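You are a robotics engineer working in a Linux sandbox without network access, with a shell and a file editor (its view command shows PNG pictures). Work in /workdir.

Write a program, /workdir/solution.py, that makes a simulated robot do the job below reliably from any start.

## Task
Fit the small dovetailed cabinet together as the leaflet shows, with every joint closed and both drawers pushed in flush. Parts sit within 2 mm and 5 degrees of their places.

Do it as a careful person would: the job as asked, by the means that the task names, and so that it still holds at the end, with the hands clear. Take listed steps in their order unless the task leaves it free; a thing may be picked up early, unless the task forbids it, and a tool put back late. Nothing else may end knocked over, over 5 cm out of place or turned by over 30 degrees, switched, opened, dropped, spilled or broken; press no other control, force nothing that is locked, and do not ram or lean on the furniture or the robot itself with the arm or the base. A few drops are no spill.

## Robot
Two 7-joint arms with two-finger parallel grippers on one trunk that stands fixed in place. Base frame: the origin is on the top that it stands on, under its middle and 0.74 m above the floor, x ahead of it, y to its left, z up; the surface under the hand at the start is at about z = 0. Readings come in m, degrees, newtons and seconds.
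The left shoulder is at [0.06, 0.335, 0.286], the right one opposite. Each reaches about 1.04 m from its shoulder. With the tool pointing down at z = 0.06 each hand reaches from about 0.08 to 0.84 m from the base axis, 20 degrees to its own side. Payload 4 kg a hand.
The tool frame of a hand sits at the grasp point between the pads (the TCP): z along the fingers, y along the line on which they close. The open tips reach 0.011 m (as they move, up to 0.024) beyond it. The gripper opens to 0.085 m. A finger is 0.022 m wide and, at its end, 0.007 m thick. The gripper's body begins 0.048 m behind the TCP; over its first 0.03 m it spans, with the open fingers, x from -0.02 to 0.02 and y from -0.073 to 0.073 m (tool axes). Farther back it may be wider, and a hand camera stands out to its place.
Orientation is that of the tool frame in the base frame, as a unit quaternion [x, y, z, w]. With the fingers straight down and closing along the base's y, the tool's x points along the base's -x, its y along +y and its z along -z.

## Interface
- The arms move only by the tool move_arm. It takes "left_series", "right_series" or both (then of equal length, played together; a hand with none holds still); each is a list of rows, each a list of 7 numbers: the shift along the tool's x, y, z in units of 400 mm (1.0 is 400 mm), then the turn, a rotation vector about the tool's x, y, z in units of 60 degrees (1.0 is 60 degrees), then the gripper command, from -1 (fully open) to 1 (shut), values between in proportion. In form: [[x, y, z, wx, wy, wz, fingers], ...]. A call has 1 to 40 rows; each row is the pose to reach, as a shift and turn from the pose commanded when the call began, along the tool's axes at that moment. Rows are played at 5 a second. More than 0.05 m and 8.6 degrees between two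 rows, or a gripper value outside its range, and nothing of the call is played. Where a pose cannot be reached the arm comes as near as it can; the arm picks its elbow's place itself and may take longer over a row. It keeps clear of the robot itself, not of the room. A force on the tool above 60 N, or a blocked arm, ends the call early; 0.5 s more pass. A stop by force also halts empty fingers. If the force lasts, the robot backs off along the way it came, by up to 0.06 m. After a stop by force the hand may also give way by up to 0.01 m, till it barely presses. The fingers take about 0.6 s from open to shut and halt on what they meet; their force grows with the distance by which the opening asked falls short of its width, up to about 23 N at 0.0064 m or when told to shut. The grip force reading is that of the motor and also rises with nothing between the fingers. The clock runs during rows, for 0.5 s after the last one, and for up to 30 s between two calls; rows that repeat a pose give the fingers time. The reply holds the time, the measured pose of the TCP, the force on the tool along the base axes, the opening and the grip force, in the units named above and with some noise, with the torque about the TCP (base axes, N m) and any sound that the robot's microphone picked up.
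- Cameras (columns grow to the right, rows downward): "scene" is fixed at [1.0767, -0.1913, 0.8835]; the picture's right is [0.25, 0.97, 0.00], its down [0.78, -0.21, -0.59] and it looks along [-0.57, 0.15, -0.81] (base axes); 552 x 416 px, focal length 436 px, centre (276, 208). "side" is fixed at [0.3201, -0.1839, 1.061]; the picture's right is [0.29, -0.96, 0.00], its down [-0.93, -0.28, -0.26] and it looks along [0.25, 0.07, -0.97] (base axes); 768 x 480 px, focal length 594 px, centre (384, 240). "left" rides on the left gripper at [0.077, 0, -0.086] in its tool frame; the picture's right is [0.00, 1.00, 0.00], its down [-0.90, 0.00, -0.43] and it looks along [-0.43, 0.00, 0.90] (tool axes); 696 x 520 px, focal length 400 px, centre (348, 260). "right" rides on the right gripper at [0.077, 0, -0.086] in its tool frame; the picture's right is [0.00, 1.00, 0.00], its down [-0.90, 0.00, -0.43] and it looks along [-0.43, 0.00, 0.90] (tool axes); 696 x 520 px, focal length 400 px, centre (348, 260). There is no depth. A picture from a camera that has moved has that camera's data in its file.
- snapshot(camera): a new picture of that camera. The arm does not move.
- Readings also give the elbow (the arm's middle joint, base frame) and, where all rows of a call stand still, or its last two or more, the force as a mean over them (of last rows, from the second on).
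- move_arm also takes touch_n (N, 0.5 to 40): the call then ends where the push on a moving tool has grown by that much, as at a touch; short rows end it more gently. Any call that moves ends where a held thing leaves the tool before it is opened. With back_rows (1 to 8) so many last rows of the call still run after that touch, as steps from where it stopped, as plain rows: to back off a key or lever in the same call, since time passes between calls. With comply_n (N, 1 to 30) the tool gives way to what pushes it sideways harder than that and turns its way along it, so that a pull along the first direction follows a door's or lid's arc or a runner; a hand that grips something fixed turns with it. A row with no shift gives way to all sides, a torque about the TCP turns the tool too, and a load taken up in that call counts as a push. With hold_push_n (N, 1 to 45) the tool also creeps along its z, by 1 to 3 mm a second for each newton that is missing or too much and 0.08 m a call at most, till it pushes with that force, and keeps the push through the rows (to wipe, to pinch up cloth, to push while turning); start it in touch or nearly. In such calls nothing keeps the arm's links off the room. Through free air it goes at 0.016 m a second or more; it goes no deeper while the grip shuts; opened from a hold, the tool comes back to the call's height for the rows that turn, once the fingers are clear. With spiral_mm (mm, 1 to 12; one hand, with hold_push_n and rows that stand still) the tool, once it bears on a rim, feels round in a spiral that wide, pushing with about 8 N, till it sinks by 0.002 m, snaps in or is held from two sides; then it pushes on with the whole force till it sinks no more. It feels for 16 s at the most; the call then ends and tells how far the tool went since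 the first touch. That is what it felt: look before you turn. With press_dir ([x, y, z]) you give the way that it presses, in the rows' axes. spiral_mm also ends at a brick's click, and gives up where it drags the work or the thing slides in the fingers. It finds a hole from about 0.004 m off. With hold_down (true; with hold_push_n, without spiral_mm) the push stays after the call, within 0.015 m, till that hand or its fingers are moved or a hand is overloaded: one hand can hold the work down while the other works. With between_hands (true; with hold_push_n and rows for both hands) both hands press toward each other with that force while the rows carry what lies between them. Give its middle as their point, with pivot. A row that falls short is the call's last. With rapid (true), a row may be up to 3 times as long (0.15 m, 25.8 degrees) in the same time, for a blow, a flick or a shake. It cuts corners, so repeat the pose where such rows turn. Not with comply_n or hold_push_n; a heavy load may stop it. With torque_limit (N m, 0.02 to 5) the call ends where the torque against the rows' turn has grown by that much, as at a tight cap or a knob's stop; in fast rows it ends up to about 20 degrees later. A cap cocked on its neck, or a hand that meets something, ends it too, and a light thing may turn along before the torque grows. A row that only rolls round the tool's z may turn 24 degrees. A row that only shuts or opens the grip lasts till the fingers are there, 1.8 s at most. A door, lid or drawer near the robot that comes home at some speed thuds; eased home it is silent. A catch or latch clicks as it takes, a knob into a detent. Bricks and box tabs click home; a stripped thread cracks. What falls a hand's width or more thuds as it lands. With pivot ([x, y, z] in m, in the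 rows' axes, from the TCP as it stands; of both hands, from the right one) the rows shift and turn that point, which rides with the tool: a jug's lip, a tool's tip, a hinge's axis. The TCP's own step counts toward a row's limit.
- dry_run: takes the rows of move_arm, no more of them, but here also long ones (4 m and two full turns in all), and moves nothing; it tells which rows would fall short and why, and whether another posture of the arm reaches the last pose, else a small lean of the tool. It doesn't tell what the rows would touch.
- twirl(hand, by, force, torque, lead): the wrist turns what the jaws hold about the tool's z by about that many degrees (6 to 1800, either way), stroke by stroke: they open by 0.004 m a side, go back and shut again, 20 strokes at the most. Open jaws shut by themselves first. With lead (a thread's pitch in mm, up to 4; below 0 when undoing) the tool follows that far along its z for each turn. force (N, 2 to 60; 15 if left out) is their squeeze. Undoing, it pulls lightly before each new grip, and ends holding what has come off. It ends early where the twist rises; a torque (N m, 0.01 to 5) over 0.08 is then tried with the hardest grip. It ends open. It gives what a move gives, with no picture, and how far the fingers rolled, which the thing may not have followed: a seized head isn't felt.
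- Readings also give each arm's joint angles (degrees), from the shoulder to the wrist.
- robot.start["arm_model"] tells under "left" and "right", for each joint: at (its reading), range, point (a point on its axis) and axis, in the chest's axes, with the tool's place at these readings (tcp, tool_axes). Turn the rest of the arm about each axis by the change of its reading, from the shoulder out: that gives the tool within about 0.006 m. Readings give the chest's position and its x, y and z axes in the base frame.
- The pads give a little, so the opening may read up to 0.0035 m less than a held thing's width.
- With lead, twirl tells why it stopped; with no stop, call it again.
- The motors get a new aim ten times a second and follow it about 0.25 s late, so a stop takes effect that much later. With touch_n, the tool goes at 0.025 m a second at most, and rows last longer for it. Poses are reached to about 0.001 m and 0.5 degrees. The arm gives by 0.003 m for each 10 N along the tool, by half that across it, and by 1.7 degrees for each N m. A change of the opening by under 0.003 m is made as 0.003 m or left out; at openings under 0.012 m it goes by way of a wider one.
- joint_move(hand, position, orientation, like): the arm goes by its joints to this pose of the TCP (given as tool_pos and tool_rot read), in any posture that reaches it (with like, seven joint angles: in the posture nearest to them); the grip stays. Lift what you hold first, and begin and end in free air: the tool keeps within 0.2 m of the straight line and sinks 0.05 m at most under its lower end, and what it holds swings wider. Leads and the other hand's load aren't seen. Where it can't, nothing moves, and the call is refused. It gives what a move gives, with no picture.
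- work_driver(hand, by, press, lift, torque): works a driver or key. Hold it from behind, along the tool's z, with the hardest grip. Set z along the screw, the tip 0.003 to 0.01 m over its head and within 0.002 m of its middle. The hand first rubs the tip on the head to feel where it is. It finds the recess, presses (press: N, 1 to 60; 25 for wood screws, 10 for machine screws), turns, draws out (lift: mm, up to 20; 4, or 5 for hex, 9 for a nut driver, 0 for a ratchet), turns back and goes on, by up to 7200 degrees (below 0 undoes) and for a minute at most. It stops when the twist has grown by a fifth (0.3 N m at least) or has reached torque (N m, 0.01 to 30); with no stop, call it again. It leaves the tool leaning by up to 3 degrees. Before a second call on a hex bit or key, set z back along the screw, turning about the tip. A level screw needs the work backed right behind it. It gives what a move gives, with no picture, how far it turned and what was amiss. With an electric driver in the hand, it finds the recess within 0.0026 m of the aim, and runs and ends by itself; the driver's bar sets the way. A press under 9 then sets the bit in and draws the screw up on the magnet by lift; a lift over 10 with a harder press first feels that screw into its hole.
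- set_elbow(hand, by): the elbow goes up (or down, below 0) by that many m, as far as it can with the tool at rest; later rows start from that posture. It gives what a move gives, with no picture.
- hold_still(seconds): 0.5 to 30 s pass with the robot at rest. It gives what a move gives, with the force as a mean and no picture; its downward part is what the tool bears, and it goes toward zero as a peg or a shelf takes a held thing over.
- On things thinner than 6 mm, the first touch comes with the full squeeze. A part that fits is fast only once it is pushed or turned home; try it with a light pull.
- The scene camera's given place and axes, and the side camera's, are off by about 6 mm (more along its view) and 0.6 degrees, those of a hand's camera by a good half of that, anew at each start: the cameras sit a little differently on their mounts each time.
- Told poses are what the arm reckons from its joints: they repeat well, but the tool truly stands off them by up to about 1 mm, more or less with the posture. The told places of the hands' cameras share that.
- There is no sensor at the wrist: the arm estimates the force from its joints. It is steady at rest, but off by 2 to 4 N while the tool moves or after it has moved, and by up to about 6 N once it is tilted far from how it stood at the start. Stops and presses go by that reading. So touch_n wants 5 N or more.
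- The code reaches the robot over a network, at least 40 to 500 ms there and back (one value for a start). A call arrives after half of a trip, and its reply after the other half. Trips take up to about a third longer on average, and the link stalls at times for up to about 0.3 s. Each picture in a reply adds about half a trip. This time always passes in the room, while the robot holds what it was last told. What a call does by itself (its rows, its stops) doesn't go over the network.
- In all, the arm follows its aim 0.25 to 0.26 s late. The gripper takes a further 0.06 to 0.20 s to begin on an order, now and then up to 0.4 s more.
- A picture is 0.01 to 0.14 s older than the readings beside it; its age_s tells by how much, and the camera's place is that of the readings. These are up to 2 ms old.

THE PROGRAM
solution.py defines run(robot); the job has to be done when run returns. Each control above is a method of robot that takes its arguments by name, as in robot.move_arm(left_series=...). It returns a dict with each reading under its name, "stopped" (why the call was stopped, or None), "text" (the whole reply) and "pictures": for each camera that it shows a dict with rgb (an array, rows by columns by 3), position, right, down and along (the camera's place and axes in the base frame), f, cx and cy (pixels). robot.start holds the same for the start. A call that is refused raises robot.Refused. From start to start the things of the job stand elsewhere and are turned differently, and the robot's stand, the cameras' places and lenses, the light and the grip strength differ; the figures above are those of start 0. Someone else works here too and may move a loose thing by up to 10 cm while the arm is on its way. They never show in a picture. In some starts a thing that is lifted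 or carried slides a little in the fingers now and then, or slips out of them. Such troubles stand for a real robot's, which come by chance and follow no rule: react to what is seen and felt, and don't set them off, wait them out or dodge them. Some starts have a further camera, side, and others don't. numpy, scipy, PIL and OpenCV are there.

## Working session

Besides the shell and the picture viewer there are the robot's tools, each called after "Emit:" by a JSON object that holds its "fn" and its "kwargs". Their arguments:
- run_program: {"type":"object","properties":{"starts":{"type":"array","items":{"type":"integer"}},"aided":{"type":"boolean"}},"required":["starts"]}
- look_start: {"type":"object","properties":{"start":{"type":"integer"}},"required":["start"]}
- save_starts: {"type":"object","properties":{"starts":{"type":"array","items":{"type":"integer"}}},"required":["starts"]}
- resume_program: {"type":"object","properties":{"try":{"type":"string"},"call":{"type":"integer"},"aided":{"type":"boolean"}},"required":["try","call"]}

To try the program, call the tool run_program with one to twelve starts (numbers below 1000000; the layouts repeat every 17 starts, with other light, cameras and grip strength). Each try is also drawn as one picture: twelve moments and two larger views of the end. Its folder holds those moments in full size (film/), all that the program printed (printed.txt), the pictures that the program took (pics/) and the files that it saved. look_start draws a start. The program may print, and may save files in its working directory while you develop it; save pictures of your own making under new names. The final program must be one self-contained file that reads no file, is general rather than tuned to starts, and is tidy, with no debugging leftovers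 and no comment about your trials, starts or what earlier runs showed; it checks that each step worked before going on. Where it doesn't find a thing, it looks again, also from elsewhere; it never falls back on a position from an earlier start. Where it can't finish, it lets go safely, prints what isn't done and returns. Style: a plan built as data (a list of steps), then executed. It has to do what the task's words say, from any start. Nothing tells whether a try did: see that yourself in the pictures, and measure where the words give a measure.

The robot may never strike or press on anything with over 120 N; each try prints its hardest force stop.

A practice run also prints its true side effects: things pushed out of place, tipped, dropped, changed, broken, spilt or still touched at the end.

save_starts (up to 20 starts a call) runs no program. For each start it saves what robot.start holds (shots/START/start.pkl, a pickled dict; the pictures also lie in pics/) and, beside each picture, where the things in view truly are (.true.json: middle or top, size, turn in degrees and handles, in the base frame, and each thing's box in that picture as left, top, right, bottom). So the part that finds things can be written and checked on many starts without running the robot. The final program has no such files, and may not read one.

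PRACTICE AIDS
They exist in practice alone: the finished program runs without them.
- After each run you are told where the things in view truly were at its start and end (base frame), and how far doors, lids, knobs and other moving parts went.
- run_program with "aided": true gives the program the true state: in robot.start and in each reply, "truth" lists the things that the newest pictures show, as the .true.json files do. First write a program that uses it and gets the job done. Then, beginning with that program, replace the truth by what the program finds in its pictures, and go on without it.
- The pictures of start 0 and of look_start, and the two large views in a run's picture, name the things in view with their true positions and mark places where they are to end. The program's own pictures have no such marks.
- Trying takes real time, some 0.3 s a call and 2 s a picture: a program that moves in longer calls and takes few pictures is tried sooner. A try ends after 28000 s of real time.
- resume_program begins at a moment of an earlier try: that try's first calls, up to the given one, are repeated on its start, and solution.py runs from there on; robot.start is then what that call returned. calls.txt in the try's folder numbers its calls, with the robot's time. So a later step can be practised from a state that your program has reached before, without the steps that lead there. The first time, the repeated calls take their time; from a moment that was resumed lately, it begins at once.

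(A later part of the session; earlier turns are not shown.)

```bash
cd /workdir; for r in 35 36 37 38 39 40 41 42; do echo "--- $r"; grep -E "^(=====|Try|Not|PICK|PUTDOWN|RAKE|REFOUND|SEATED|PUSHED|LENS|TOPFLIP|The)" runs/013_start$r/log.txt | cut -c1-170 | grep -v "=====" ; done | head -230
```

```text
--- 35
LENS right [-0.33  0.6  -3.82 -0.09 -0.31  0.06] 0.01 jig [194.55 -30.51   0.     0.     0.   -90.16] bottom [ 0.07  0.1  14.    0.    0.   -0.02]
PICK side right cost 46 w 60 open 80 lean 10 grip [ 4.  0. 27.] at [115. 145.  36.] 
SEATED side [ 0.29  0.21  0.4   0.22 -0.09  0.46] 0.88
PICK side right cost 67 w 60 open 80 lean 10 grip [ 4. -0. 27.] at [115. 255.  36.] 
SEATED side [ 0.12 -0.34 -0.03 -0.14  0.09 -0.03] 0.88
PICK back panel right cost 42 w 4 open 24 lean 0 grip [-0.  0. 22.] at [267. 200.  27.] 
Trying again: the back panel slipped out of the right hand.
PICK back panel right cost 47 w 4 open 24 lean 0 grip [-0.  0. 30.] at [267. 200.  20.] 
SEATED back panel [-0.34  0.17 -0.4   0.08 -0.33  0.06] 0.82
PICK divider right cost 34 w 8 open 28 lean 0 grip [ 0.  0. 25.] at [115. 199.  29.] 
SEATED divider [ 0.28 -0.11  0.41  0.26 -0.1  -0.11] 0.92
PICK top right cost 80 w 60 open 80 lean 20 grip [-3.  0. 20.] at [  14. -149.    5.] 
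SEATED top [-0.04 -0.14  0.09 -0.03  0.05 -0.07] 0.78
PICK handle right cost 43 w 72 open 85 lean 0 grip [-0. -0. 16.] at [222.  90.  15.] 
SEATED handle [ 0.23 -0.2   0.02  0.32 -0.04 -0.03] 0.89
PICK drawer right cost 89 w 55 open 75 lean 10 grip [-19.   0.  24.] at [ 384. -296.   20.] 
Trying again: the right arm refused joint_move: it found no way there; nothing moved.
PUTDOWN right [ 420.  -300.    19.5    0.     0.   180. ]
PICK drawer right cost 73 w 55 open 75 lean 0 grip [-9.  0. 31.] at [ 420. -300.   20.] 
SEATED drawer [  0.94 -24.12  -0.25   2.16   0.14  -0.03] 0.78
SEATED drawer [ 0.86 -1.89  0.31 -0.14 -0.03 -0.37] 0.72
PUSHED 2.2710172236277586 1.8019378524955698
SEATED drawer [ 0.75  0.5  -0.01  0.1  -0.23 -0.36] 0.67
PUSHED 0.11148630053494912 -0.2373187319394674
PICK drawer left cost 135 w 55 open 75 lean 10 grip [-19.  -0.  24.] at [ 184. -167.   20.] 
LENS left [-1.32 -0.32  4.35 -0.23 -0.36 -0.04] 0.16 jig [195.03 -32.01  -0.     0.    -0.   -90.  ] bottom [ 0.8  -0.37 14.01  0.    0.    0.79]
Trying again: the drawer is not to be made out in the hand.
PUTDOWN left [ 180.  -240.    19.5    0.     0.   -30. ]
PICK drawer left cost 69 w 55 open 75 lean 10 grip [-19.  -0.  24.] at [ 180. -240.   20.] 
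SEATED drawer [  0.49 -23.63   0.26   2.4    0.     0.24] 0.71
SEATED drawer [ 3.02 -0.42 -0.26 -0.19  0.    1.56] 0.42
PUSHED 2.458377433326042 0.4184775056949661
The cabinet is together.
--- 36
LENS right [ 0.93  1.97 -2.3   0.35 -0.09  0.37] -0.07 jig [294.91 -30.     0.     0.    -0.   -90.17] bottom [ 0.   -0.02 14.    0.   -0.    0.01]
LENS left [ 1.63  1.98  3.53  0.18 -0.11  0.48] -0.12 jig [295.19 -30.2   -0.     0.     0.   -90.26] bottom [-0.05  0.04 14.    0.   -0.   -0.04]
PICK side left cost 55 w 60 open 80 lean 10 grip [-4.  0. 27.] at [215. 146.  36.] 
SEATED side [ 0.38  0.2   0.35  0.03  0.08 -0.06] 0.82
PICK side right cost 62 w 60 open 80 lean 0 grip [-0.  0. 26.] at [216. 255.  36.] 
SEATED side [-0.22  0.07  0.06  0.26  0.14  0.18] 0.88
PICK back panel right cost 25 w 4 open 24 lean 0 grip [-0. -0. 22.] at [367. 200.  27.] 
SEATED back panel [-0.08 -0.19  0.05 -0.03 -0.04 -0.08] 0.81
PICK divider right cost 27 w 8 open 28 lean 0 grip [-0. -0. 25.] at [215. 200.  29.] 
SEATED divider [-0.09 -0.25  0.33  0.37  0.03 -0.2 ] 0.9
PICK top right cost 57 w 60 open 80 lean 10 grip [-6.  0. 18.] at [ 387. -190.    5.] 
Trying again: the top slipped out of the right hand.
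PICK top right cost 57 w 60 open 80 lean 10 grip [-6.  0. 18.] at [ 386. -189.    5.] 
SEATED top [-0.32  0.29 -0.08 -0.05 -0.17  0.04] 0.85
PICK handle left cost 56 w 72 open 85 lean 20 grip [ 4.  0. 18.] at [276. 333.  15.] 
SEATED handle [-0.12  0.34  0.4   0.23 -0.1   0.2 ] 0.84
PICK drawer left cost 54 w 55 open 75 lean 20 grip [-11.   0.  25.] at [ 172. -126.   20.] 
SEATED drawer [  0.   -24.89  -0.45   2.75   0.17   0.  ] 0.74
SEATED drawer [ 0.41 -1.15  0.2  -0.13  0.12  0.08] 0.62
PUSHED 2.6070153531845577 1.0609963260556015
SEATED drawer [ 0.58 -0.51 -0.12 -0.12  0.19  0.01] 0.67
PUSHED 1.9844971070362476 0.6314490925586256
PICK drawer left cost 83 w 55 open 75 lean 20 grip [-22.  -0.  21.] at [ 457. -306.   20.] 
SEATED drawer [  0.23 -24.57   0.52   1.39  -0.77   0.15] 0.65
SEATED drawer [-0.08 -1.33  0.35 -0.06 -0.06 -0.02] 0.61
PUSHED 2.5960509141816743 1.1576523005869603
SEATED drawer [-0.17 -0.46  0.11 -0.04  0.1  -0.21] 0.6
PUSHED 1.6698972420526061 0.5236812001779185
The cabinet is together.
--- 37
LENS right [-2.64  1.4  -3.04 -0.14 -0.36  0.35] -0.11 jig [294.94 -29.37  -0.     0.     0.   -90.43] bottom [-0.01 -0.03 14.    0.    0.   -0.01]
PICK side right cost 40 w 60 open 80 lean 0 grip [-0.  0. 26.] at [215. 146.  36.] 
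SEATED side [0.23 0.18 0.15 0.43 0.28 0.21] 0.86
PICK side right cost 34 w 60 open 80 lean 0 grip [-0. -0. 26.] at [215. 255.  37.] 
SEATED side [-0.01  0.24  0.59  0.24  0.24 -0.07] 0.87
PICK back panel right cost 25 w 4 open 24 lean 0 grip [-0. -0. 22.] at [368. 200.  28.] 
SEATED back panel [-0.47  0.27 -0.42  0.07 -0.46 -0.05] 0.8
PICK divider right cost 27 w 8 open 28 lean 0 grip [ 0.  0. 25.] at [214. 200.  29.] 
SEATED divider [ 0.24 -0.56  0.41  0.35 -0.18 -0.31] 0.9
TOPFLIP
PICK top left cost 93 w 60 open 80 lean 0 grip [ 0.  0. 19.] at [  74. -189.    4.] 
LENS left [ 0.32  1.   -6.12  0.16 -0.25  0.15] 0.02 jig [294.87 -30.04   0.     0.    -0.   -90.13] bottom [-0.6   0.4  14.    0.   -0.   -0.14]
Trying again: the top slipped out of the left hand.
REFOUND top [ 124.74 -185.22    5.03   -0.03    0.38  147.32]
PICK top left cost 44 w 60 open 80 lean 0 grip [ 0.  0. 19.] at [ 125. -185.    5.] 
SEATED top [ 0.13  0.14  0.2  -0.03  0.15 -0.03] 0.79
PICK handle right cost 73 w 72 open 85 lean 0 grip [-0.  0. 22.] at [152. 171.  15.] 
SEATED handle [ 0.   -0.01  0.46  0.06  0.02 -0.03] 0.9
PICK drawer right cost 68 w 55 open 75 lean 0 grip [-9.  0. 31.] at [389.  54.  20.] 
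SEATED drawer [  0.13 -24.04  -0.15   2.62   0.18  -0.14] 0.77
SEATED drawer [ 0.84 -2.18  0.21 -0.42  0.26 -0.23] 0.68
PUSHED 2.963046147515442 2.1587975271617097
SEATED drawer [ 1.02 -0.42  0.16 -0.19 -0.06 -0.01] 0.63
PUSHED 1.3565075106981084 0.5057233400698351
PICK drawer right cost 58 w 55 open 75 lean 0 grip [-9. -0. 25.] at [170.   7.  20.] 
SEATED drawer [  0.05 -23.7   -0.22   2.59   0.08  -0.58] 0.81
SEATED drawer [ 0.33 -2.75  1.61 -0.03  0.22 -0.68] 0.59
PUSHED 2.6194368036374414 2.7544134364242723
SEATED drawer [-0.2  -0.01  1.53  0.21  0.17 -0.58] 0.6
PUSHED -0.019385078409868584 0.35898648981964243
The cabinet is together.
--- 38
LENS right [ 1.77  2.85 -2.73  0.2   0.02  0.28] -0.19 jig [294.71  18.91   0.     0.    -0.   -90.28] bottom [-0.03  0.02 14.    0.   -0.   -0.03]
PICK side right cost 37 w 60 open 80 lean 0 grip [ 0.  0. 26.] at [216. 194.  36.] 
SEATED side [-0.28 -0.36 -0.01  0.16  0.01 -0.09] 0.8
PICK side right cost 35 w 60 open 80 lean 0 grip [-0.  0. 26.] at [216. 304.  36.] 
SEATED side [-0.01  0.07 -0.1   0.22  0.07  0.03] 0.83
PICK back panel right cost 26 w 4 open 24 lean 0 grip [ 0.  0. 22.] at [368. 248.  27.] 
SEATED back panel [-0.07 -0.08  0.07  0.07 -0.61  0.1 ] 0.8
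PICK divider right cost 28 w 8 open 28 lean 0 grip [-0.  0. 25.] at [215. 249.  29.] 
SEATED divider [-0.41 -0.51  0.18  0.13  0.19 -0.04] 0.84
PICK top right cost 43 w 60 open 80 lean 10 grip [ 1. -0. 17.] at [157. -52.   5.] 
Trying again: the top is not held so that it can go in.
PUTDOWN right [ 360. -360.    5.    0.    0.  180.]
PICK top right cost 59 w 60 open 80 lean 10 grip [-6.  0. 18.] at [ 360. -359.    6.] 
SEATED top [ 0.04 -0.11  0.08  0.34  0.18 -0.08] 0.78
LENS left [-1.17 -1.58  3.16  0.28 -0.63  0.52] 0.16 jig [295.5   19.34   0.     0.     0.   -90.78] bottom [-0.17 -0.88 14.    0.   -0.   -0.8 ]
PICK handle left cost 64 w 72 open 85 lean 30 grip [ 7. -0. 18.] at [221. 381.  15.] 
SEATED handle [-0.23  0.54  0.36 -0.58  0.02 -0.03] 0.86
PICK drawer left cost 59 w 55 open 75 lean 0 grip [-9. -0. 25.] at [ 377. -169.   20.] 
SEATED drawer [  0.22 -23.57   0.01   2.56  -0.05  -0.33] 0.78
SEATED drawer [ 0.79 -1.44  0.46  0.04 -0.25 -0.18] 0.66
PUSHED 2.968706528702107 1.3044635007338456
SEATED drawer [ 1.   -0.46  0.38 -0.14 -0.12 -0.32] 0.72
PUSHED 1.879642073600401 0.3106597656468466
PICK drawer left cost 72 w 55 open 75 lean 20 grip [-11.  -0.  25.] at [431. 108.  20.] 
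SEATED drawer [ -0.08 -24.1   -0.09   2.9    0.08   0.1 ] 0.74
SEATED drawer [-0.24 -0.46  0.34  0.05  0.23 -0.13] 0.64
PUSHED 2.3438348233838227 0.48712915251638833
The cabinet is together.
--- 39
Trying again: the right camera does not agree with itself about the jig.
LENS right [-4.79  0.76  5.22  0.15 -0.29  0.06] -0.18 jig [245.01  20.11   0.     0.     0.   -90.14] bottom [ 0.04  0.06 14.   -0.    0.    0.02]
--- 40
LENS right [-0.08  0.07 -4.06  0.23 -0.03 -0.21] -0.16 jig [295.34  70.     0.     0.     0.   -90.51] bottom [-0.02 -0.03 14.    0.    0.    0.  ]
PICK side right cost 40 w 60 open 80 lean 0 grip [-0. -0. 26.] at [217. 246.  36.] 
SEATED side [-0.28  0.15 -0.09  0.08 -0.16 -0.01] 0.87
PICK side right cost 50 w 60 open 80 lean 10 grip [-4.  0. 27.] at [217. 356.  37.] 
SEATED side [-0.49 -0.34 -0.04  0.15  0.09 -0.06] 0.91
PICK back panel right cost 33 w 4 open 24 lean 0 grip [-0.  0. 22.] at [370. 299.  28.] 
SEATED back panel [ 0.03 -0.05 -0.    0.18 -0.09 -0.  ] 0.75
PICK divider right cost 29 w 8 open 28 lean 0 grip [ 0. -0. 25.] at [216. 300.  29.] 
SEATED divider [-0.04 -0.23  0.89 -0.1   0.01  0.06] 0.88
Trying again: the top is not where it was seen.
REFOUND top [ 262.48 -113.03    4.32    0.21    0.07 -158.17]
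PICK top right cost 45 w 60 open 80 lean 10 grip [ 1. -0. 17.] at [ 263. -113.    5.] 
Trying again: the top is not held so that it can go in.
PUTDOWN right [ 360. -180.    5.    0.    0.  180.]
PICK top right cost 48 w 60 open 80 lean 0 grip [-14.  -0.  16.] at [ 361. -180.    5.] 
SEATED top [-0.05 -0.05  0.5   0.02  0.24 -0.08] 0.79
PICK handle right cost 48 w 72 open 85 lean 0 grip [-0. -0. 16.] at [177.  19.  14.] 
SEATED handle [-0.09  0.03  0.38  0.25 -0.01  0.07] 0.87
PICK drawer right cost 68 w 55 open 75 lean 20 grip [-10.  -0.  33.] at [ 201. -214.   19.] 
SEATED drawer [  0.41 -25.03  -0.87   2.94   0.16   0.46] 0.79
SEATED drawer [ 0.85 -1.67  0.41  0.09  0.1   0.16] 0.71
PUSHED 2.458673395814891 1.6262548810836392
SEATED drawer [ 0.93 -0.11  0.    0.07  0.37 -0.51] 0.63
PUSHED 0.8818671741979713 0.32351827790796506
PICK drawer left cost 112 w 55 open 75 lean 0 grip [-9.  0. 25.] at [  85. -183.   19.] 
LENS left [-0.38  2.63  7.71 -0.01 -0.16 -0.05] 0.02 jig [294.26  70.01   0.     0.    -0.   -90.07] bottom [-0.74  0.34 14.    0.   -0.    0.78]
SEATED drawer [ -0.76 -23.67  -0.13   2.66   0.04  -0.46] 0.74
SEATED drawer [-0.31 -2.37 -0.18 -0.13 -0.17  0.15] 0.7
PUSHED 2.8264817080949243 2.3474605495607648
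SEATED drawer [-0.53 -0.43  0.21  0.18  0.34  0.5 ] 0.67
PUSHED 0.8216066480616959 0.4041451780855141
The cabinet is together.
--- 41
LENS right [-1.94  2.97 -0.25  0.02 -0.28  0.5 ] -0.15 jig [471.21 -45.36  -0.    -0.     0.   179.56] bottom [ 0.06 -0.02 14.    0.    0.   -0.  ]
PICK side right cost 37 w 60 open 80 lean 0 grip [-0.  0. 26.] at [647.  32.  37.] 
SEATED side [-0.2  -0.12  0.1   0.23 -0.03  0.21] 0.79
PICK side right cost 53 w 60 open 80 lean 20 grip [-8.  0. 28.] at [756.  34.  36.] 
SEATED side [ 0.08  0.08  0.32  0.47 -0.01 -0.07] 0.85
PICK back panel right cost 30 w 4 open 24 lean 0 grip [ 0. -0. 22.] at [ 702. -119.   28.] 
SEATED back panel [-0.04  0.54 -0.07  0.88 -0.38  0.12] 0.75
PICK divider right cost 49 w 8 open 28 lean 20 grip [-5.  0. 27.] at [701.  35.  29.] 
SEATED divider [-0.01  0.1  -0.17 -0.02 -0.07 -0.2 ] 0.87
TOPFLIP
PICK top right cost 44 w 60 open 80 lean 10 grip [ 1. -0. 17.] at [206. -44.   5.] 
SEATED top [-0.03 -0.15  0.04  0.01  0.12 -0.07] 0.78
PICK handle right cost 47 w 72 open 85 lean 10 grip [ 2.  0. 17.] at [632. 106.  14.] 
SEATED handle [-0.2  -0.03  0.31  0.11 -0.02  0.04] 0.87
PICK drawer right cost 55 w 55 open 75 lean 20 grip [-11.  -0.  25.] at [227. 136.  19.] 
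SEATED drawer [  0.2  -24.78  -0.39   3.13   0.25  -0.14] 0.7
SEATED drawer [ 0.9  -1.84  0.47 -0.11  0.09  0.04] 0.63
PUSHED 2.923345958615883 1.5888361782296663
SEATED drawer [ 1.05 -1.25  0.82  0.06  0.1  -0.06] 0.63
PUSHED 1.5655187706909075 1.0650111562522895
SEATED drawer [ 1.01 -0.23  0.18 -0.09  0.36 -0.54] 0.56
PUSHED 0.4966019258687382 0.27738997478208205
PICK drawer right cost 79 w 55 open 75 lean 0 grip [-9.  0. 25.] at [ 291. -160.   19.] 
Trying again: the drawer is not held so that it can go in.
PUTDOWN right [300.  120.   19.5   0.    0.  180. ]
Trying again: the drawer slipped out of the right hand.
REFOUND drawer [470.46  75.46  20.64 179.19  -6.61   0.09]
PICK drawer left cost 68 w 55 open 75 lean 40 grip [-13.   0.  14.] at [470.  75.  20.] DETOUR
LENS left [ 1.22  0.1   4.16  0.18  0.04 -0.35] 0.04 jig [469.94 -44.12   0.     0.     0.   179.94] bottom [-0.88 -0.96 14.    0.    0.    0.68]
PUTDOWN left [ 360.    240.     30.     -0.   -127.28  127.28]
Trying again: the left arm refused joint_move: it found no way there; nothing moved.
PUTDOWN left [360.   240.    30.   -87.75  23.51 -23.51]
Trying again: the left arm refused joint_move: it found no way there; nothing moved.
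PUTDOWN left [360.   240.    30.   -87.75  23.51 -23.51]
Trying again: the left arm refused joint_move: it found no way there; nothing moved.
PUTDOWN left [360.   240.    30.   -87.75  23.51 -23.51]
Trying again: the left arm refused joint_move: it found no way there; nothing moved.
PUTDOWN left [360.   240.    30.   -87.75  23.51 -23.51]
Trying again: the left arm refused joint_move: it found no way there; nothing moved.
PUTDOWN left [360.   240.    30.   -87.75  23.51 -23.51]
Trying again: the left arm refused joint_move: it found no way there; nothing moved.
PUTDOWN left [360.   240.    30.   -87.75  23.51 -23.51]
Trying again: the left arm refused joint_move: it found no way there; nothing moved.
PUTDOWN left [360.   240.    30.   -87.75  23.51 -23.51]
Trying again: the left arm refused joint_move: it found no way there; nothing moved.
PUTDOWN left [360.   240.    30.   -87.75  23.51 -23.51]
Trying again: the left arm refused joint_move: it found no way there; nothing moved.
PUTDOWN left [360.   240.    30.   -87.75  23.51 -23.51]
Trying again: the left arm refused joint_move: it found no way there; nothing moved.
PUTDOWN left [360.   240.    30.   -87.75  23.51 -23.51]
Trying again: the left arm refused joint_move: it found no way there; nothing moved.
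PUTDOWN left [360.   240.    30.   -87.75  23.51 -23.51]
Trying again: the left arm refused joint_move: it found no way there; nothing moved.
PUTDOWN left [360.   240.    30.   -87.75  23.51 -23.51]
Trying again: the left arm refused joint_move: it found no way there; nothing moved.
PUTDOWN left [360.   240.    30.   -87.75  23.51 -23.51]
Trying again: the left arm refused joint_move: it found no way there; nothing moved.
Trying again: the left arm refused joint_move: it found no way there; nothing moved.
PUTDOWN left [360.   240.    30.   -87.75  23.51 -23.51]
Trying again: the left arm refused joint_move: it found no way there; nothing moved.
PUTDOWN left [360.   240.    30.   -87.75  23.51 -23.51]
Trying again: the left arm refused joint_move: it found no way there; nothing moved.
PUTDOWN left [360.   240.    30.   -87.75  23.51 -23.51]
Trying again: the left arm refused joint_move: it found no way there; nothing moved.
PUTDOWN left [360.   240.    30.   -87.75  23.51 -23.51]
Trying again: the left arm refused joint_move: it found no way there; nothing moved.
PUTDOWN left [360.   240.    30.   -87.75  23.51 -23.51]
Trying again: the left arm refused joint_move: it found no way there; nothing moved.
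```

```bash
cd /workdir; for r in 35 36 37; do echo "--- $r"; grep -n -B14 -A10 "slipped out" runs/013_start$r/log.txt | cut -c1-210; done
```

```text
--- 35
101-  #76 r move_  [193.7  20.  134.7] F [-1.8 -2.3  2. ] w 72.0 t 143  
102-  #77 r look 21 [-0.43 -0.19 -0.29]
103-SEATED side [ 0.12 -0.34 -0.03 -0.14  0.09 -0.03] 0.88
104-===== g ('back panel',)
105-PICK back panel right cost 42 w 4 open 24 lean 0 grip [-0.  0. 22.] at [267. 200.  27.] 
106-  #78 r move_  [193.6  19.9 134.5] F [-1.8 -2.3  2. ] w 23.9 t 146  
107-  #79 r joint  [266.5 200.6 113.6] q [  49.   52.  -41.   74. -146.  -66.   -2.] dq 2 w 23.9 t 149  
108-  #80 r look 22 [ 0.33 -0.6  -0.24]
109-     measure back panel [267.23 199.4   28.06  -0.01   0.04 -90.2 ] grade 0.85
110-  #81 r move_ {'touch_n': 9} [266.6 198.7  84.5] F [-3.  -1.2  3.3] w 23.9 t 151  
111-  #82 r move_ {'touch_n': 9} [267.2 198.9  49.4] F [ 0.5 -1.7  2.7] w 23.9 t 154  
112-  #83 r look 23 [-0.71 -0.1  -0.05]
113-     measure back panel [267.1  199.62  28.34  -0.03   0.03 -90.16] grade 0.84
114-  #84 r move_  [267.2 199.1  49.7] F [ 0.5 -1.8  2.7] w 4.1 t 156  
115:Trying again: the back panel slipped out of the right hand.
116-  #85 r move_  [267.4 199.5 100.4] F [-2.1 -3.1  1.7] w 84.8 t 160  
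117-  #86 r joint  [268.  181.3 152. ] q [  48.   50.  -42.   72. -148.  -74.   -0.] dq 2 w 84.8 t 161  
118-  #87 r move_  [267.8 181.3 151.4] F [ 0.2 -0.6  2.1] w 84.8 t 162  
119-  #88 r look 24 [-0.37 -0.31  0.04]
120-     measure back panel [266.92 199.92  19.87   0.13  -0.13 -90.28] grade 0.74
121-  #89 r move_  [267.8 181.3 151.5] F [ 0.2 -0.7  2.1] w 84.8 t 164  
122-  #90 r joint  [ 494.6 -169.4  539.5] q [ -37.  -22.  -68.  111. -117.  -36.  109.] dq 3 w 84.8 t 171  
123-  #91 r joint  [ 392.3 -311.3  151.6] q [ -34.   24.  -52.  121. -150.  -47.   83.] dq 1 w 84.8 t 174  
124-  #92 r move_  [ 392.4 -311.4  151.5] F [-0.3 -3.3  2.9] w 84.8 t 175  
125-  #93 r look 25 [-0.08 -0.5  -0.12]
--- 36
219-     measure top [ 387.02 -189.89    5.07    0.12   -0.09   29.64] grade 0.92
220-NOTCH 180.0 [[31.12 16.37  8.27]
221- [31.05 17.23  8.36]
222- [31.84 17.16  8.26]] [0.87 0.49]
223-PICK top right cost 57 w 60 open 80 lean 10 grip [-6.  0. 18.] at [ 387. -190.    5.] 
224-  #149 r move_  [ 364.7 -124.4   77.1] F [0.8 1.7 0.4] w 80.5 t 295  
225-  #150 r joint  [ 404.8 -180.2   86. ] q [ 24.  34.  -0. 108.   2.  49.   4.] dq 0 w 80.5 t 297  
226-  #151 r look 43 [-0.06 -0.08 -0.14]
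227-     measure top [ 386.51 -189.64    4.63    0.05   -0.09   29.73] grade 0.91
228-  #152 r move_ {'touch_n': 9} [ 399.6 -182.7   55.9] F [1.1 1.1 0.2] w 80.5 t 300  
229-  #153 r move_ {'touch_n': 9} [ 394.4 -185.5   21.5] F [-0.7  1.  -0.6] w 80.5 t 303  
230-  #154 r look 44 [-0.33  0.25 -0.03]
231-     measure top [ 386.28 -189.55    5.25   -0.11   -0.22   29.82] grade 0.90
232-  #155 r move_  [ 394.6 -185.4   21.8] F [-0.7  0.9  1.3] w 60.0 t 306  
233:Trying again: the top slipped out of the right hand.
234-  #156 r move_  [ 394.  -185.    50.8] F [-0.2  0.9  0.1] w 85.1 t 309  
235-  #157 r joint  [ 401.7 -180.7  136.9] q [ 21.  20.  -2. 118.   1.  38.   6.] dq 2 w 85.1 t 311  
236-  #158 r move_  [ 401.7 -180.5  136.7] F [-0.3  0.   0.5] w 85.1 t 312  
237-  #159 r look 45 [-0.05  0.18  0.19]
238-     measure top [ 386.13 -188.37    4.98    0.18   -0.19   30.46] grade 0.89
239-  #160 r move_  [ 401.8 -180.5  136.7] F [-0.3  0.   0.5] w 85.1 t 314  
240-  #161 r joint  [ 474.2 -307.2  150.4] q [  3.  23.  -0. 109.   0.  44.  -3.] dq 0 w 85.1 t 316  
241-  #162 r move_  [ 474.3 -306.7  150.6] F [-0.5  1.2  0.5] w 85.1 t 317  
242-  #163 r look 46 [0.15 0.28 0.15]
243-     measure drawer [ 457.09 -306.43   20.05    0.04   -0.08  -17.37] grade 0.83
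--- 37
197-  #136 l move_  [300.2 -30.1 105.2] F [ 0.3  1.3 -0.3] w 85.2 t 261  
198-  #137 l look 37 [-0.35  0.04 -0.05]
199-LENS left [ 0.32  1.   -6.12  0.16 -0.25  0.15] 0.02 jig [294.87 -30.04   0.     0.    -0.   -90.13] bottom [-0.6   0.4  14.    0.   -0.   -0.14]
200-  #138 l move_  [300.1 -30.  105.1] F [ 0.3  1.1 -0.2] w 80.4 t 264  
201-  #139 l joint  [ 207.2 -138.2  116.2] q [67. 36. -9. 95.  7. 48. 43.] dq 2 w 80.4 t 270  
202-  #140 l joint  [  73.4 -189.5   88. ] q [ 80.  43. -15.  88.  14.  51. 143.] dq 1 w 80.4 t 276  
203-  #141 l look 38 [-0.35  0.19 -0.04]
204-     measure top [  74.25 -189.28    4.74   -0.13    0.09  117.66] grade 0.90
205-  #142 l move_ {'touch_n': 9} [  75.  -189.2   58.1] F [-1.4  0.3 -1.1] w 80.4 t 278  
206-  #143 l move_ {'touch_n': 9} [  74.7 -188.9   23. ] F [-0.2  0.   0.6] w 80.4 t 281  
207-  #144 l look 39 [-0.35 -0.06  0.43]
208-     measure top [  74.14 -189.11    5.04   -0.16   -0.01  117.67] grade 0.84
209-  #145 l move_  [  74.6 -189.3   23.5] F [-1.2  0.7  0.6] w 60.0 t 283  
210-  #146 l move_  [  74.4 -189.4   89.2] F [ 0.8 -0.5 -0.3] w 60.0 t 286  
211:Trying again: the top slipped out of the left hand.
212-  #147 l move_  [ 131.3 -171.8  101.8] F [-0.5 -1.   0.2] w 85.2 t 291  
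213-  #148 l joint  [ 116.1 -163.1  137.1] q [ 79.  36.  -4.  89.  -1.  57. 128.] dq 4 w 85.2 t 292  
214-  #149 l move_  [ 115.9 -162.8  136.4] F [-1.  -0.2 -1.2] w 85.2 t 293  
215-  #150 l look 40 [-0.02 -0.08  0.16]
216-     measure top [ 132.04 -171.17    4.98   -0.83    1.38  152.07] grade 0.20
217-REFOUND top [ 124.74 -185.22    5.03   -0.03    0.38  147.32]
218-     measure top [ 124.74 -185.22    5.08   -0.08    0.03  147.32] grade 0.90
219-  #151 l move_  [ 115.9 -162.8  136.5] F [-1.1 -0.2 -1.3] w 85.2 t 298  
220-  #152 l joint  [153.8  18.3 150.7] q [ 67.  17.  -4. 120.  -2.  46. 140.] dq 4 w 85.2 t 301  
221-  #153 l move_  [154.2  18.5 150.2] F [-1.2 -0.8 -0.6] w 85.2 t 302  
```

```bash
cd /workdir; for r in 38 40 41; do echo "--- $r"; grep -n -B22 -A12 "not held so" runs/013_start$r/log.txt | cut -c1-210; done
```

```text
--- 38
177- [17.53 17.34 20.77]
178- [20.89 20.85 24.63]] [-0.39 -0.92]
179-  #119 r move_  [111.4 -21.   88.5] F [-0.4  0.8 -0.2] w 85.1 t 195  
180-  #120 r joint  [  91.2 -262.1  153.8] q [ 40.  15.   4. 140.  -8.  60.  45.] dq 0 w 85.1 t 198  
181-  #121 r joint  [225.9 -65.5  76.8] q [ 41.  34.  -0. 116. -22.  49. -26.] dq 1 w 85.1 t 203  
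182-  #122 r move_  [225.9 -65.4  77.1] F [1.4 0.2 0.2] w 85.1 t 204  
183-  #123 r look 34 [-0.42  0.17  0.06]
184-     measure top [ 157.27  -52.17    5.19    0.02   -0.39 -112.53] grade 0.94
185-NOTCH 180.0 [[25.39 12.59  5.85]
186- [26.84 13.55  6.41]
187- [23.9  11.72  5.5 ]] [-0.38 -0.92]
188-PICK top right cost 43 w 60 open 80 lean 10 grip [ 1. -0. 17.] at [157. -52.   5.] 
189-  #124 r move_  [225.9 -65.5  77. ] F [1.2 0.2 0. ] w 80.1 t 206  
190-  #125 r joint  [161.9 -40.4  86.5] q [ 69.  28.  -2. 121.   1.  42.  -4.] dq 2 w 80.1 t 208  
191-  #126 r look 35 [-0.46 -0.08 -0.04]
192-     measure top [ 157.99  -52.29    4.86    0.06    0.04 -112.52] grade 0.88
193-  #127 r move_ {'touch_n': 9} [160.2 -45.4  56.6] F [ 0.7 -0.3 -0.7] w 80.1 t 210  
194-  #128 r move_ {'touch_n': 9} [158.7 -51.2  22.2] F [-0.5  1.7  1.1] w 80.1 t 213  
195-  #129 r look 36 [-0.34  0.16 -0.13]
196-     measure top [ 157.86  -52.34    5.33    0.13   -0.04 -112.51] grade 0.80
197-  #130 r move_  [158.8 -51.   22.5] F [-0.4  1.   0.6] w 59.8 t 214  
198-  #131 r move_  [159.  -51.1  86.9] F [-0.2 -0.1 -1. ] w 59.8 t 217  
199:Trying again: the top is not held so that it can go in.
200-PUTDOWN right [ 360. -360.    5.    0.    0.  180.]
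201-  #132 r joint  [ 322.7 -104.6  156.8] q [ 36.  20.  -3. 114.  -2.  51.   3.] dq 1 w 59.8 t 220  
202-  #133 r joint  [ 360.9 -360.1   87.3] q [ -5.  27.   0. 122.   2.  41.   4.] dq 0 w 59.8 t 222  
203-  #134 r look 37 [-0.38  0.38  0.13]
204-  #135 r move_ {'touch_n': 6} [ 361.6 -359.5   34. ] F [1.3 0.  0.1] w 59.8 t 225  
205-  #136 r move_ {'touch_n': 6} [ 361.6 -359.4   22.6] F [-0.4  0.1  0.4] w 59.8 t 228 STOP stopped in row 10 (right hand): the force on the tool changed by as much as was asked; the commanded pose now  
206-  #137 r move_  [ 361.6 -359.4   22.6] F [-0.4  0.2  0.5] w 59.8 t 229  
207-  #138 r move_  [ 361.4 -359.    22.5] F [-0.1  1.9 -0.9] w 72.1 t 230  
208-  #139 r move_  [ 372.1 -359.2   86.5] F [ 0.1 -0.1 -0.3] w 72.1 t 233  
209-  #140 r move_  [ 372.1 -359.2   86.4] F [ 0.3 -0.3 -0.6] w 85.1 t 234  
210-  #141 r joint  [ 378.  -359.7  137.2] q [ -7.  15.  -1. 127.  -0.  35.   6.] dq 1 w 85.1 t 236  
211-  #142 r move_  [ 378.1 -359.8  136.8] F [-0.9 -0.1 -1.6] w 85.1 t 237  
--- 40
235- [35.03 19.72 10.54]
236- [33.65 18.59  9.49]] [-0.93 -0.37]
237-  #163 r move_  [236.3 -48.1  76.3] F [-3.5  0.5  0.7] w 85.3 t 272  
238-  #164 r joint  [ 267.1 -109.1   78.2] q [ 41.  32.  -0. 117.  -7.  47.  -2.] dq 1 w 85.3 t 274  
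239-  #165 r joint  [ 300.1 -172.4   77.3] q [ 10.  30.   0. 128. -33.  40. -30.] dq 0 w 85.3 t 276  
240-  #166 r move_  [ 300.2 -172.1   77.3] F [ 0.9  0.6 -1.6] w 85.3 t 277  
241-  #167 r look 46 [-0.28  0.03  0.13]
242-     measure top [ 262.79 -112.91    4.77   -0.08   -0.26 -158.04] grade 0.94
243-NOTCH 180.0 [[33.89 17.65  8.04]
244- [34.51 17.99  8.13]
245- [31.89 16.28  7.32]] [-0.93 -0.37]
246-PICK top right cost 45 w 60 open 80 lean 10 grip [ 1. -0. 17.] at [ 263. -113.    5.] 
247-  #168 r move_  [ 300.1 -172.1   77.2] F [ 0.8  0.5 -1.6] w 80.3 t 279  
248-  #169 r joint  [ 275.  -107.6   86.4] q [ 42.  28.  -1. 121.  -5.  41. -17.] dq 1 w 80.3 t 281  
249-  #170 r look 47 [-0.31  0.08 -0.03]
250-     measure top [ 262.49 -113.48    4.64    0.27    0.02 -158.15] grade 0.92
251-  #171 r move_ {'touch_n': 9} [ 269.2 -111.    56. ] F [ 0.   1.3 -0.8] w 80.3 t 283  
252-  #172 r move_ {'touch_n': 9} [ 263.7 -112.9   21.7] F [-1.7  1.6 -0.3] w 80.3 t 286  
253-  #173 r look 48 [-0.21  0.04  0.43]
254-     measure top [ 262.55 -113.44    5.15    0.24    0.   -158.16] grade 0.90
255-  #174 r move_  [ 263.7 -112.7   21.6] F [-1.1  0.3 -2. ] w 60.1 t 288  
256-  #175 r move_  [ 263.8 -112.8   87. ] F [-1.8  2.4  0.3] w 60.1 t 290  
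257:Trying again: the top is not held so that it can go in.
258-PUTDOWN right [ 360. -180.    5.    0.    0.  180.]
259-  #176 r joint  [ 361.6 -180.    86.5] q [ 23.  30.   0. 116.  -6.  43. -18.] dq 0 w 60.1 t 292  
260-  #177 r look 49 [-0.54  0.11  0.2 ]
261-  #178 r move_ {'touch_n': 6} [ 361.5 -180.2   33.8] F [-1.2  1.  -1.9] w 60.1 t 295  
262-  #179 r move_ {'touch_n': 6} [ 361.7 -180.    21.7] F [-1.4  3.4 -1.1] w 60.1 t 298 STOP stopped in row 11 (right hand): the force on the tool changed by as much as was asked; the commanded pose now  
263-  #180 r move_  [ 361.7 -180.    21.7] F [-1.4  3.3 -0.9] w 60.1 t 299  
264-  #181 r move_  [ 361.7 -180.    21.6] F [-1.5  3.4 -1.2] w 72.5 t 300  
265-  #182 r move_  [ 372.6 -180.2   86.1] F [-0.4  0.4 -2.1] w 72.5 t 303  
266-  #183 r move_  [ 372.6 -180.2   85.9] F [-0.5  0.4 -2. ] w 85.3 t 304  
267-  #184 r joint  [ 378.4 -180.1  137.2] q [ 27.  18.   0. 121.   2.  37. -28.] dq 0 w 85.3 t 306  
268-  #185 r move_  [ 378.5 -180.1  136.9] F [ 0.4  0.9 -0.2] w 85.3 t 307  
269-  #186 r look 50 [-0.05  0.06  0.11]
--- 41
373-  #244 r move_  [438.8  31.3 122.8] F [-1.2 -0.6  2.7] w 75.2 t 497  
374-  #245 r joint  [414.  -61.1 145. ] q [ 18.  33. -32. 100.  26.  55.  76.] dq 0 w 75.2 t 500  
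375-  #246 r joint  [ 282.5 -163.2  108.7] q [-10.  30. -62. 132.  43.  41. 114.] dq 1 w 75.2 t 503  
376-  #247 r look 68 [ 0.29 -0.07  0.15]
377-     measure drawer [ 290.69 -159.54   19.97    0.03   -0.03  -71.59] grade 0.73
378-  #248 r move_ {'touch_n': 9} [ 281.7 -162.5   80.4] F [0.1 0.8 2.1] w 75.2 t 506  
379-  #249 r move_ {'touch_n': 9} [ 282.7 -162.1   44.7] F [0.4 2.1 3.2] w 75.2 t 509  
380-  #250 r look 69 [ 0.42 -0.14  0.17]
381-     measure drawer [ 290.87 -159.75   19.74    0.12   -0.06  -71.57] grade 0.69
382-  #251 r move_  [ 282.7 -162.1   44.7] F [0.4 1.8 3.5] w 55.0 t 511  
383-  #252 r move_  [ 282.8 -162.3  110.2] F [-0.4  0.4  1.9] w 55.0 t 514  
384-  #253 r joint  [506.1 -21.1 262.7] q [ 17.  26. -31.  87.  24.  56.  80.] dq 1 w 55.0 t 517  
385-  #254 r joint  [502.9  50.8 114.9] q [42. 50. -1. 66.  6. 68. 44.] dq 1 w 55.0 t 520  
386-  #255 r look 70 [0.21 0.46 0.09]
387-     hunt 0.58 [ 0.48  0.27 -0.83]
388-     observe rel [-32.25 -84.28  76.67   5.88   0.27   0.12] grip [-7.96 -0.02 25.08] jig [470.83 -44.56   0.24  -0.37   0.17 179.43] grade 0.57 0.77
389-  #256 r move_ {'touch_n': 9} [503.1  50.7 114.8] F [-0.4  0.3  1.5] w 55.0 t 523  
390-  #257 r move_ {'touch_n': 9} [502.7  46.9  65.4] F [-0.4  0.1  1.6] w 55.0 t 527  
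391-  #258 r move_ {'touch_n': 9} [503.5  34.1  62. ] F [0.1 1.5 1.2] w 55.0 t 529  
392-  #259 r look 71 [-0.12 -0.06 -0.08]
393-     hunt 0.63 [ 0.28  0.34 -0.7 ]
394-     observe rel [-32.89 -67.66  23.77   6.06   0.29   0.04] grip [-7.77 -0.01 24.91] jig [470.36 -44.88   0.06  -0.32  -0.02 179.55] grade 0.61 0.67
395:Trying again: the drawer is not held so that it can go in.
396-  #260 r move_  [502.9  47.   65.7] F [-0.5  0.6  2.1] w 55.0 t 532  
397-  #261 r move_  [502.6  51.2 114.5] F [-0.3  1.2  1.1] w 55.0 t 534  
398-PUTDOWN right [300.  120.   19.5   0.    0.  180. ]
399-Trying again: the drawer slipped out of the right hand.
400-  #262 r move_  [429.1  93.1 112.7] F [-0.6  0.1  1.8] w 85.1 t 538  
401-  #263 r joint  [422.4 106.9 151.8] q [48. 41. -1. 76. -2. 60. 42.] dq 1 w 85.1 t 540  
402-  #264 r move_  [422.7 107.  151.2] F [-0.1  0.5  1.5] w 85.1 t 541  
403-  #265 r look 72 [-0.29 -0.05  0.33]
404-     measure drawer [ 421.72   85.92   19.5     0.81   -5.54 -173.88] grade 0.08
405-REFOUND drawer [470.46  75.46  20.64 179.19  -6.61   0.09]
406-     measure drawer [470.49  75.42  20.47 179.75  -6.48   0.04] grade 0.77
407-PICK drawer left cost 68 w 55 open 75 lean 40 grip [-13.   0.  14.] at [470.  75.  20.] DETOUR
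```

```bash
cd /workdir; cut -c1-200 runs/013_start39/log.txt | head -50; echo; grep -n "" runs/013_start42/log.txt | cut -c1-190 | grep -A45 -m1 -B12 "drawer is not where"
```

```text
===== survey 
  #1 l joint  [561.7 327.4 754.6] q [  2.  -5.   2.  60.   0.  60. 138.] dq 2 w 85.1 t 3  
  #2 r joint  [226.7  31.8 445.9] q [ 56.  12.   2.  69. -14. 100.  93.] dq 2 w 85.1 t 7  
  #3 r move_  [226.2  30.7 445.9] F [-0.5  1.   0.2] w 85.1 t 8  
KEYS ['stopped', 'text', 'taken', 'truth', 'pictures']
  #4 r look 0 [-0.11 -0.36  0.04]
  #5 r joint  [248.4  27.5 479.1] q [ 70.   9.  -7.  68.  19.  98. 107.] dq 7 w 85.1 t 13  
  #6 r move_  [248.6  27.3 479.1] F [ 1.5 -1.3 -0.3] w 85.1 t 14  
  #7 r look 1 [ 0.09 -0.31 -0.35]
  #8 r move_  [248.6  27.3 479.1] F [ 1.5 -1.3 -0.4] w 85.1 t 16  
  #9 r joint  [180.8  27.8 234. ] q [ 69.  14.  -3. 105.   1.  61. 107.] dq 3 w 85.1 t 19  
  #10 r move_  [180.8  27.9 234.4] F [0.2 1.3 0.5] w 85.1 t 20  
  #11 r look 2 [ 0.03 -0.59 -0.13]
  #12 r joint  [247.7  32.7 104.9] q [ 62.  29.  -0. 110.   0.  41.  12.] dq 1 w 85.1 t 26  
  #13 r move_  [247.7  32.7 105.1] F [-1.2 -0.9 -1.1] w 85.1 t 27  
  #14 r look 3 [-0.06 -0.66  0.34]
  #15 r joint  [262.6  17.1 105.1] q [ 60.  28.   1. 112.  -1.  40. -88.] dq 1 w 85.1 t 34  
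  #16 r move_  [262.6  17.  105.1] F [-0.9 -0.1 -2.2] w 85.1 t 35  
  #17 r look 4 [-0.33 -0.37  0.39]
Trying again: the right camera does not agree with itself about the jig.
  #18 r move_  [262.6  17.  105.1] F [-0.9 -0.2 -2.2] w 85.1 t 36  
  #19 r joint  [306.9 -28.5 231.5] q [ 52.  15.   2. 103.  -1.  61. -94.] dq 2 w 85.1 t 38  
  #20 r move_  [307.  -28.6 230.9] F [-2.7  0.5  0.8] w 85.1 t 39  
  #21 r look 5 [-0.44 -0.28  0.27]
  #22 r joint  [261.6  22.7 105. ] q [ 60.  29.  -1. 110.   1.  41. -16.] dq 1 w 85.1 t 44  
  #23 r move_  [261.7  22.7 105. ] F [ 0.  -0.3 -1.1] w 85.1 t 46  
  #24 r look 6 [-0.27 -0.19  0.39]
  #25 r joint  [252.8  22.4 105.1] q [ 60.  28.  -2. 112.   3.  40.  71.] dq 3 w 85.1 t 51  
  #26 r move_  [252.8  22.4 105.1] F [-1.6  1.6  0.4] w 85.1 t 52  
  #27 r look 7 [-0.   -0.43 -0.31]
  #28 r joint  [ 561.  -328.8  754.2] q [ 0. -5.  0. 60. -0. 60. 71.] dq 0 w 85.1 t 56  
  #29 l move_  [561.5 327.6 753.9] F [ 0.3 -0.2  1.6] w 85.1 t 58  
  #30 l joint  [200.2  49.8 230.6] q [ 59.   6.  -5. 116.   1.  58. 146.] dq 5 w 85.1 t 62  
  #31 l move_  [200.4  49.8 230.4] F [ 1.3 -1.3  0.7] w 85.1 t 63  
  #32 l look 8 [-0.13 -0.19  0.07]
  #33 l joint  [255.2  11.9 105.3] q [ 60.  26.   1. 116.   0.  38.  47.] dq 1 w 85.1 t 69  
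  #34 l move_  [255.2  12.  105.4] F [-0.8  0.5  1. ] w 85.1 t 70  
  #35 l look 9 [-0.26 -0.34 -0.01]
  #36 l joint  [261.2  19.  104.8] q [ 58.  26.   2. 118.  -2.  37. -55.] dq 2 w 85.1 t 77  
  #37 l move_  [261.2  19.1 104.8] F [-0.1 -1.   0.6] w 85.1 t 78  
  #38 l look 10 [-0.4   0.    0.11]
  #39 l move_  [261.2  19.1 104.8] F [ 0.1 -0.7  0.9] w 85.1 t 80  
  #40 l joint  [320.9  33.4 231.2] q [ 48.  16.   0. 102.  -1.  62. -63.] dq 0 w 85.1 t 82  
  #41 l move_  [320.5  33.2 231. ] F [-0.8 -0.9 -0.1] w 85.1 t 83  
  #42 l look 11 [-0.11 -0.02  0.19]
  #43 l joint  [250.9  11.5 105.6] q [ 58.  26.  -2. 117.   2.  38.  29.] dq 2 w 85.1 t 89  
  #44 l move_  [250.9  11.5 105.7] F [1.2 0.  1.2] w 85.1 t 90  
  #45 l look 12 [-0.27  0.03 -0.14]
  #46 l joint  [234.9  15.8 105. ] q [ 61.  24.  -0. 120.   1.  36. 133.] dq 0 w 85.1 t 96  
  #47 l move_  [234.8  15.7 105. ] F [ 0.4 -0.7  0.4] w 85.1 t 97  

348:  #238 r look 63 [0.05 0.16 0.1 ]
349:SEATED handle [-0.03 -0.05  0.21  0.33  0.13  0.  ] 0.8
350:===== g ('drawer',)
351:PICK drawer right cost 42 w 55 open 75 lean 20 grip [-11.  -0.  25.] at [550.  89.  20.] 
352:  #239 r move_  [580.6  -4.5 165.3] F [ 1.5 -0.8  0. ] w 75.1 t 460  
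353:  #240 r joint  [557.9  47.8  99.7] q [ 28.  50.   1.  73. -24.  54. -94.] dq 1 w 75.1 t 462  
354:  #241 r look 64 [ 0.25 -0.53  0.23]
355:     measure drawer [552.87  87.18  19.84   0.23   0.05  10.63] grade 0.86
356:  #242 r move_ {'touch_n': 9} [558.3  56.7  72. ] F [ 0.8 -0.8  1.3] w 75.1 t 464  
357:  #243 r move_ {'touch_n': 9} [556.   68.2  38.9] F [ 1.4 -0.9 -0.1] w 75.1 t 467  
358:  #244 r look 65 [0.07 0.09 0.28]
359:     measure drawer [552.87  87.18  19.5    0.     0.    10.63] grade 0.00
360:Trying again: the drawer is not where it was seen.
361:  #245 r move_  [558.4  56.5  71.7] F [ 0.3 -1.6 -0.3] w 75.1 t 469  
362:  #246 r move_  [557.4  47.9 100.3] F [-0.9 -1.6  0.2] w 75.1 t 470  
363:  #247 r move_  [557.4  48.  100.1] F [-0.8 -1.7  0.3] w 85.2 t 472  
364:  #248 r joint  [693.6 -17.3 144.5] q [  24.   58.    1.   42.   -6.   73. -142.] dq 1 w 85.2 t 475  
365:  #249 r move_  [693.5 -17.2 144.5] F [-0.3  0.1 -0.6] w 85.2 t 476  
366:  #250 r look 66 [0.37 0.07 0.08]
367:     measure drawer [718.47  21.44  19.82   0.28  -0.09  76.97] grade 0.84
368:  #251 r move_  [693.5 -17.2 144.4] F [-0.3 -0.3 -0.4] w 85.2 t 477  
369:  #252 r joint  [552.2  68.4 152.5] q [  40.   54.    0.   50.    3.   78. -131.] dq 1 w 85.2 t 479  
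370:  #253 r move_  [553.   69.2 151.2] F [ 0.8 -1.   0. ] w 85.2 t 480  
371:  #254 r look 67 [-0.06 -0.    0.48]
372:     measure drawer [552.19  87.78  20.09   0.15  -0.02  10.52] grade 0.75
373:PICK drawer right cost 44 w 55 open 75 lean 20 grip [-11.  -0.  25.] at [552.  88.  20.] 
374:  #255 r move_  [552.9  69.2 151.3] F [ 0.9 -0.4 -0.8] w 74.8 t 484  
375:  #256 r joint  [559.8  47.3 100.5] q [ 28.  50.   0.  72. -24.  54. -94.] dq 0 w 75.1 t 486  
376:  #257 r look 68 [ 0.19 -0.15  0.53]
377:     measure drawer [552.75  87.32  20.06   0.23   0.03  10.61] grade 0.84
378:  #258 r move_ {'touch_n': 9} [558.3  56.5  72.1] F [ 0.9 -1.5  1.1] w 74.8 t 488  
379:  #259 r move_ {'touch_n': 9} [556.5  68.7  39.3] F [ 0.9 -2.  -1.4] w 75.1 t 491  
380:  #260 r look 69 [-0.03 -0.06  0.11]
381:     measure drawer [552.75  87.32  19.5    0.     0.    10.61] grade 0.00
382:Trying again: the drawer is not where it was seen.
383:  #261 r move_  [558.3  56.3  72. ] F [-0.4 -0.4 -0.5] w 75.1 t 493  
384:  #262 r move_  [560.4  46.7 101.4] F [-0.2 -0.9 -0.7] w 75.1 t 494  
385:  #263 r move_  [560.2  46.8 101. ] F [-0.1 -0.9 -0.9] w 85.2 t 496  
386:  #264 r joint  [695.9 -17.9 144.5] q [  25.   59.    2.   40.   -7.   74. -142.] dq 2 w 85.2 t 499  
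387:  #265 r move_  [695.9 -17.8 145. ] F [ 1.3 -1.1 -0.7] w 85.2 t 500  
388:  #266 r look 70 [0.05 0.14 0.02]
389:     measure drawer [718.41  21.48  19.74   0.22  -0.11  76.9 ] grade 0.80
390:  #267 r move_  [695.9 -17.8 144.8] F [ 1.6 -0.9 -0.8] w 85.2 t 502  
391:  #268 r joint  [553.   68.9 151.7] q [  41.   54.    1.   50.    2.   79. -130.] dq 1 w 85.2 t 503  
392:  #269 r move_  [553.2  68.8 152.1] F [ 0.2 -1.1  0.3] w 85.2 t 504  
393:  #270 r look 71 [-0.49  0.12  0.1 ]
394:     measure drawer [551.98  87.52  20.09   0.14   0.    10.58] grade 0.75
395:PICK drawer right cost 44 w 55 open 75 lean 20 grip [-11.  -0.  25.] at [552.  88.  20.] 
396:  #271 r move_  [553.2  68.8 151.9] F [ 0.3 -1.2  0.2] w 74.8 t 508  
397:  #272 r joint  [559.2  46.8 100.9] q [ 28.  50.   1.  73. -24.  54. -93.] dq 1 w 75.1 t 510  
398:  #273 r look 72 [0.15 0.09 0.12]
399:     measure drawer [552.82  87.55  20.     0.18   0.01  10.69] grade 0.85
400:  #274 r move_ {'touch_n': 9} [558.6  57.   72.3] F [-0.3 -0.2 -0.7] w 74.8 t 512  
401:  #275 r move_ {'touch_n': 9} [556.5  68.9  39. ] F [-0.3 -0.1  1.1] w 74.8 t 515  
402:  #276 r look 73 [0.13 0.04 0.44]
403:     measure drawer [552.82  87.55  19.5   -0.    -0.    10.69] grade 0.00
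404:Trying again: the drawer is not where it was seen.
405:  #277 r move_  [559.1  56.5  72.6] F [-0.1 -0.8  0.2] w 75.1 t 517  
```

```bash
cd /workdir; grep -n -B8 -A8 -m1 "refused" runs/013_start35/log.txt | cut -c1-200; grep -n -B12 -A3 -m1 "refused" runs/013_start41/log.txt | cut -c1-200; grep -n -i "refus" runs/013_start41/calls.txt runs/013_start35/calls.txt | head -4 | cut -c1-600; tail -5 runs/013_start41/calls.txt | cut -c1-400
```

```text
333-  #231 r look 62 [ 0.39 -0.21 -0.14]
334-     measure drawer [ 383.81 -295.22   19.98   -0.06   -0.    138.04] grade 0.81
335-  #232 r move_ {'touch_n': 9} [ 389.5 -289.    81. ] F [-1.7 -2.3  2.6] w 75.6 t 423  
336-  #233 r move_ {'touch_n': 9} [ 393.4 -284.3   46.5] F [-3.  -2.4  3. ] w 75.6 t 426  
337-  #234 r look 63 [-0.03 -0.24 -0.01]
338-     measure drawer [ 383.61 -295.22   20.02   -0.04    0.24  137.96] grade 0.73
339-  #235 r move_  [ 393.5 -284.1   46.8] F [-2.8 -2.3  2.6] w 54.7 t 428  
340-  #236 r move_  [ 393.6 -284.2  111.9] F [-3.6 -1.3  0.4] w 54.7 t 431  
341:Trying again: the right arm refused joint_move: it found no way there; nothing moved.
342-PUTDOWN right [ 420.  -300.    19.5    0.     0.   180. ]
343-  #237 r joint  [ 420.  -285.3  111.6] q [ 13.  25.  20. 120. -29.  41. 117.] dq 3 w 54.7 t 436  
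344-  #238 r look 64 [ 0.1  -0.48 -0.25]
345-     hunt 0.76 [ 0.04  0.01 -0.08]
346-  #239 r move_ {'touch_n': 6} [ 420.3 -285.5   58.1] F [-1.6 -2.8  4.3] w 54.7 t 441  
347-  #240 r move_ {'touch_n': 6} [ 420.6 -286.1   47.4] F [-1.3 -1.3  3.5] w 54.7 t 444 STOP stopped in row 10 (right hand): the force on the tool changed by as much as was asked; the commanded pose 
348-  #241 r move_  [ 420.7 -286.    47.4] F [-1.1 -1.4  3.3] w 54.7 t 445  
349-  #242 r move_  [ 420.7 -286.    47.3] F [-0.9 -1.1  2.6] w 67.2 t 446  
420-LENS left [ 1.22  0.1   4.16  0.18  0.04 -0.35] 0.04 jig [469.94 -44.12   0.     0.     0.   179.94] bottom [-0.88 -0.96 14.    0.    0.    0.68]
421-  #278 l move_  [469.6  30.2 130.2] F [0.4 0.2 0.5] w 75.2 t 590  
422-  #279 l joint  [473.1 115.9  89.7] q [  3.  41.   1. 110. 121. -49. -40.] dq 1 w 75.2 t 598  
423-  #280 l look 76 [ 0.42 -0.04 -0.2 ]
424-     measure drawer [470.26  76.11  20.18 179.88  -5.58  -0.02] grade 0.78
425-  #281 l move_ {'touch_n': 9} [471.   97.4  66.3] F [-2.1  1.5 -0.2] w 75.2 t 601  
426-  #282 l move_ {'touch_n': 9} [470.   74.9  39.3] F [-0.7 -0.8 -0.2] w 75.2 t 604  
427-  #283 l look 77 [ 0.43 -0.07 -0.1 ]
428-     measure drawer [470.24  75.75  19.72 179.68  -5.68   0.02] grade 0.74
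429-  #284 l move_  [470.   75.2  39.2] F [-0.5 -0.3  0.9] w 54.7 t 606  
430-  #285 l move_  [470.   74.9 104.4] F [-1.6  0.7  0.6] w 54.7 t 609  
431-PUTDOWN left [ 360.    240.     30.     -0.   -127.28  127.28]
432:Trying again: the left arm refused joint_move: it found no way there; nothing moved.
433-PUTDOWN left [360.   240.    30.   -87.75  23.51 -23.51]
434-Trying again: the left arm refused joint_move: it found no way there; nothing moved.
435-PUTDOWN left [360.   240.    30.   -87.75  23.51 -23.51]
282 600.8 s move_arm
283 603.6 s move_arm
284 603.9 s snapshot
285 605.8 s move_arm
286 608.6 s move_arm
```

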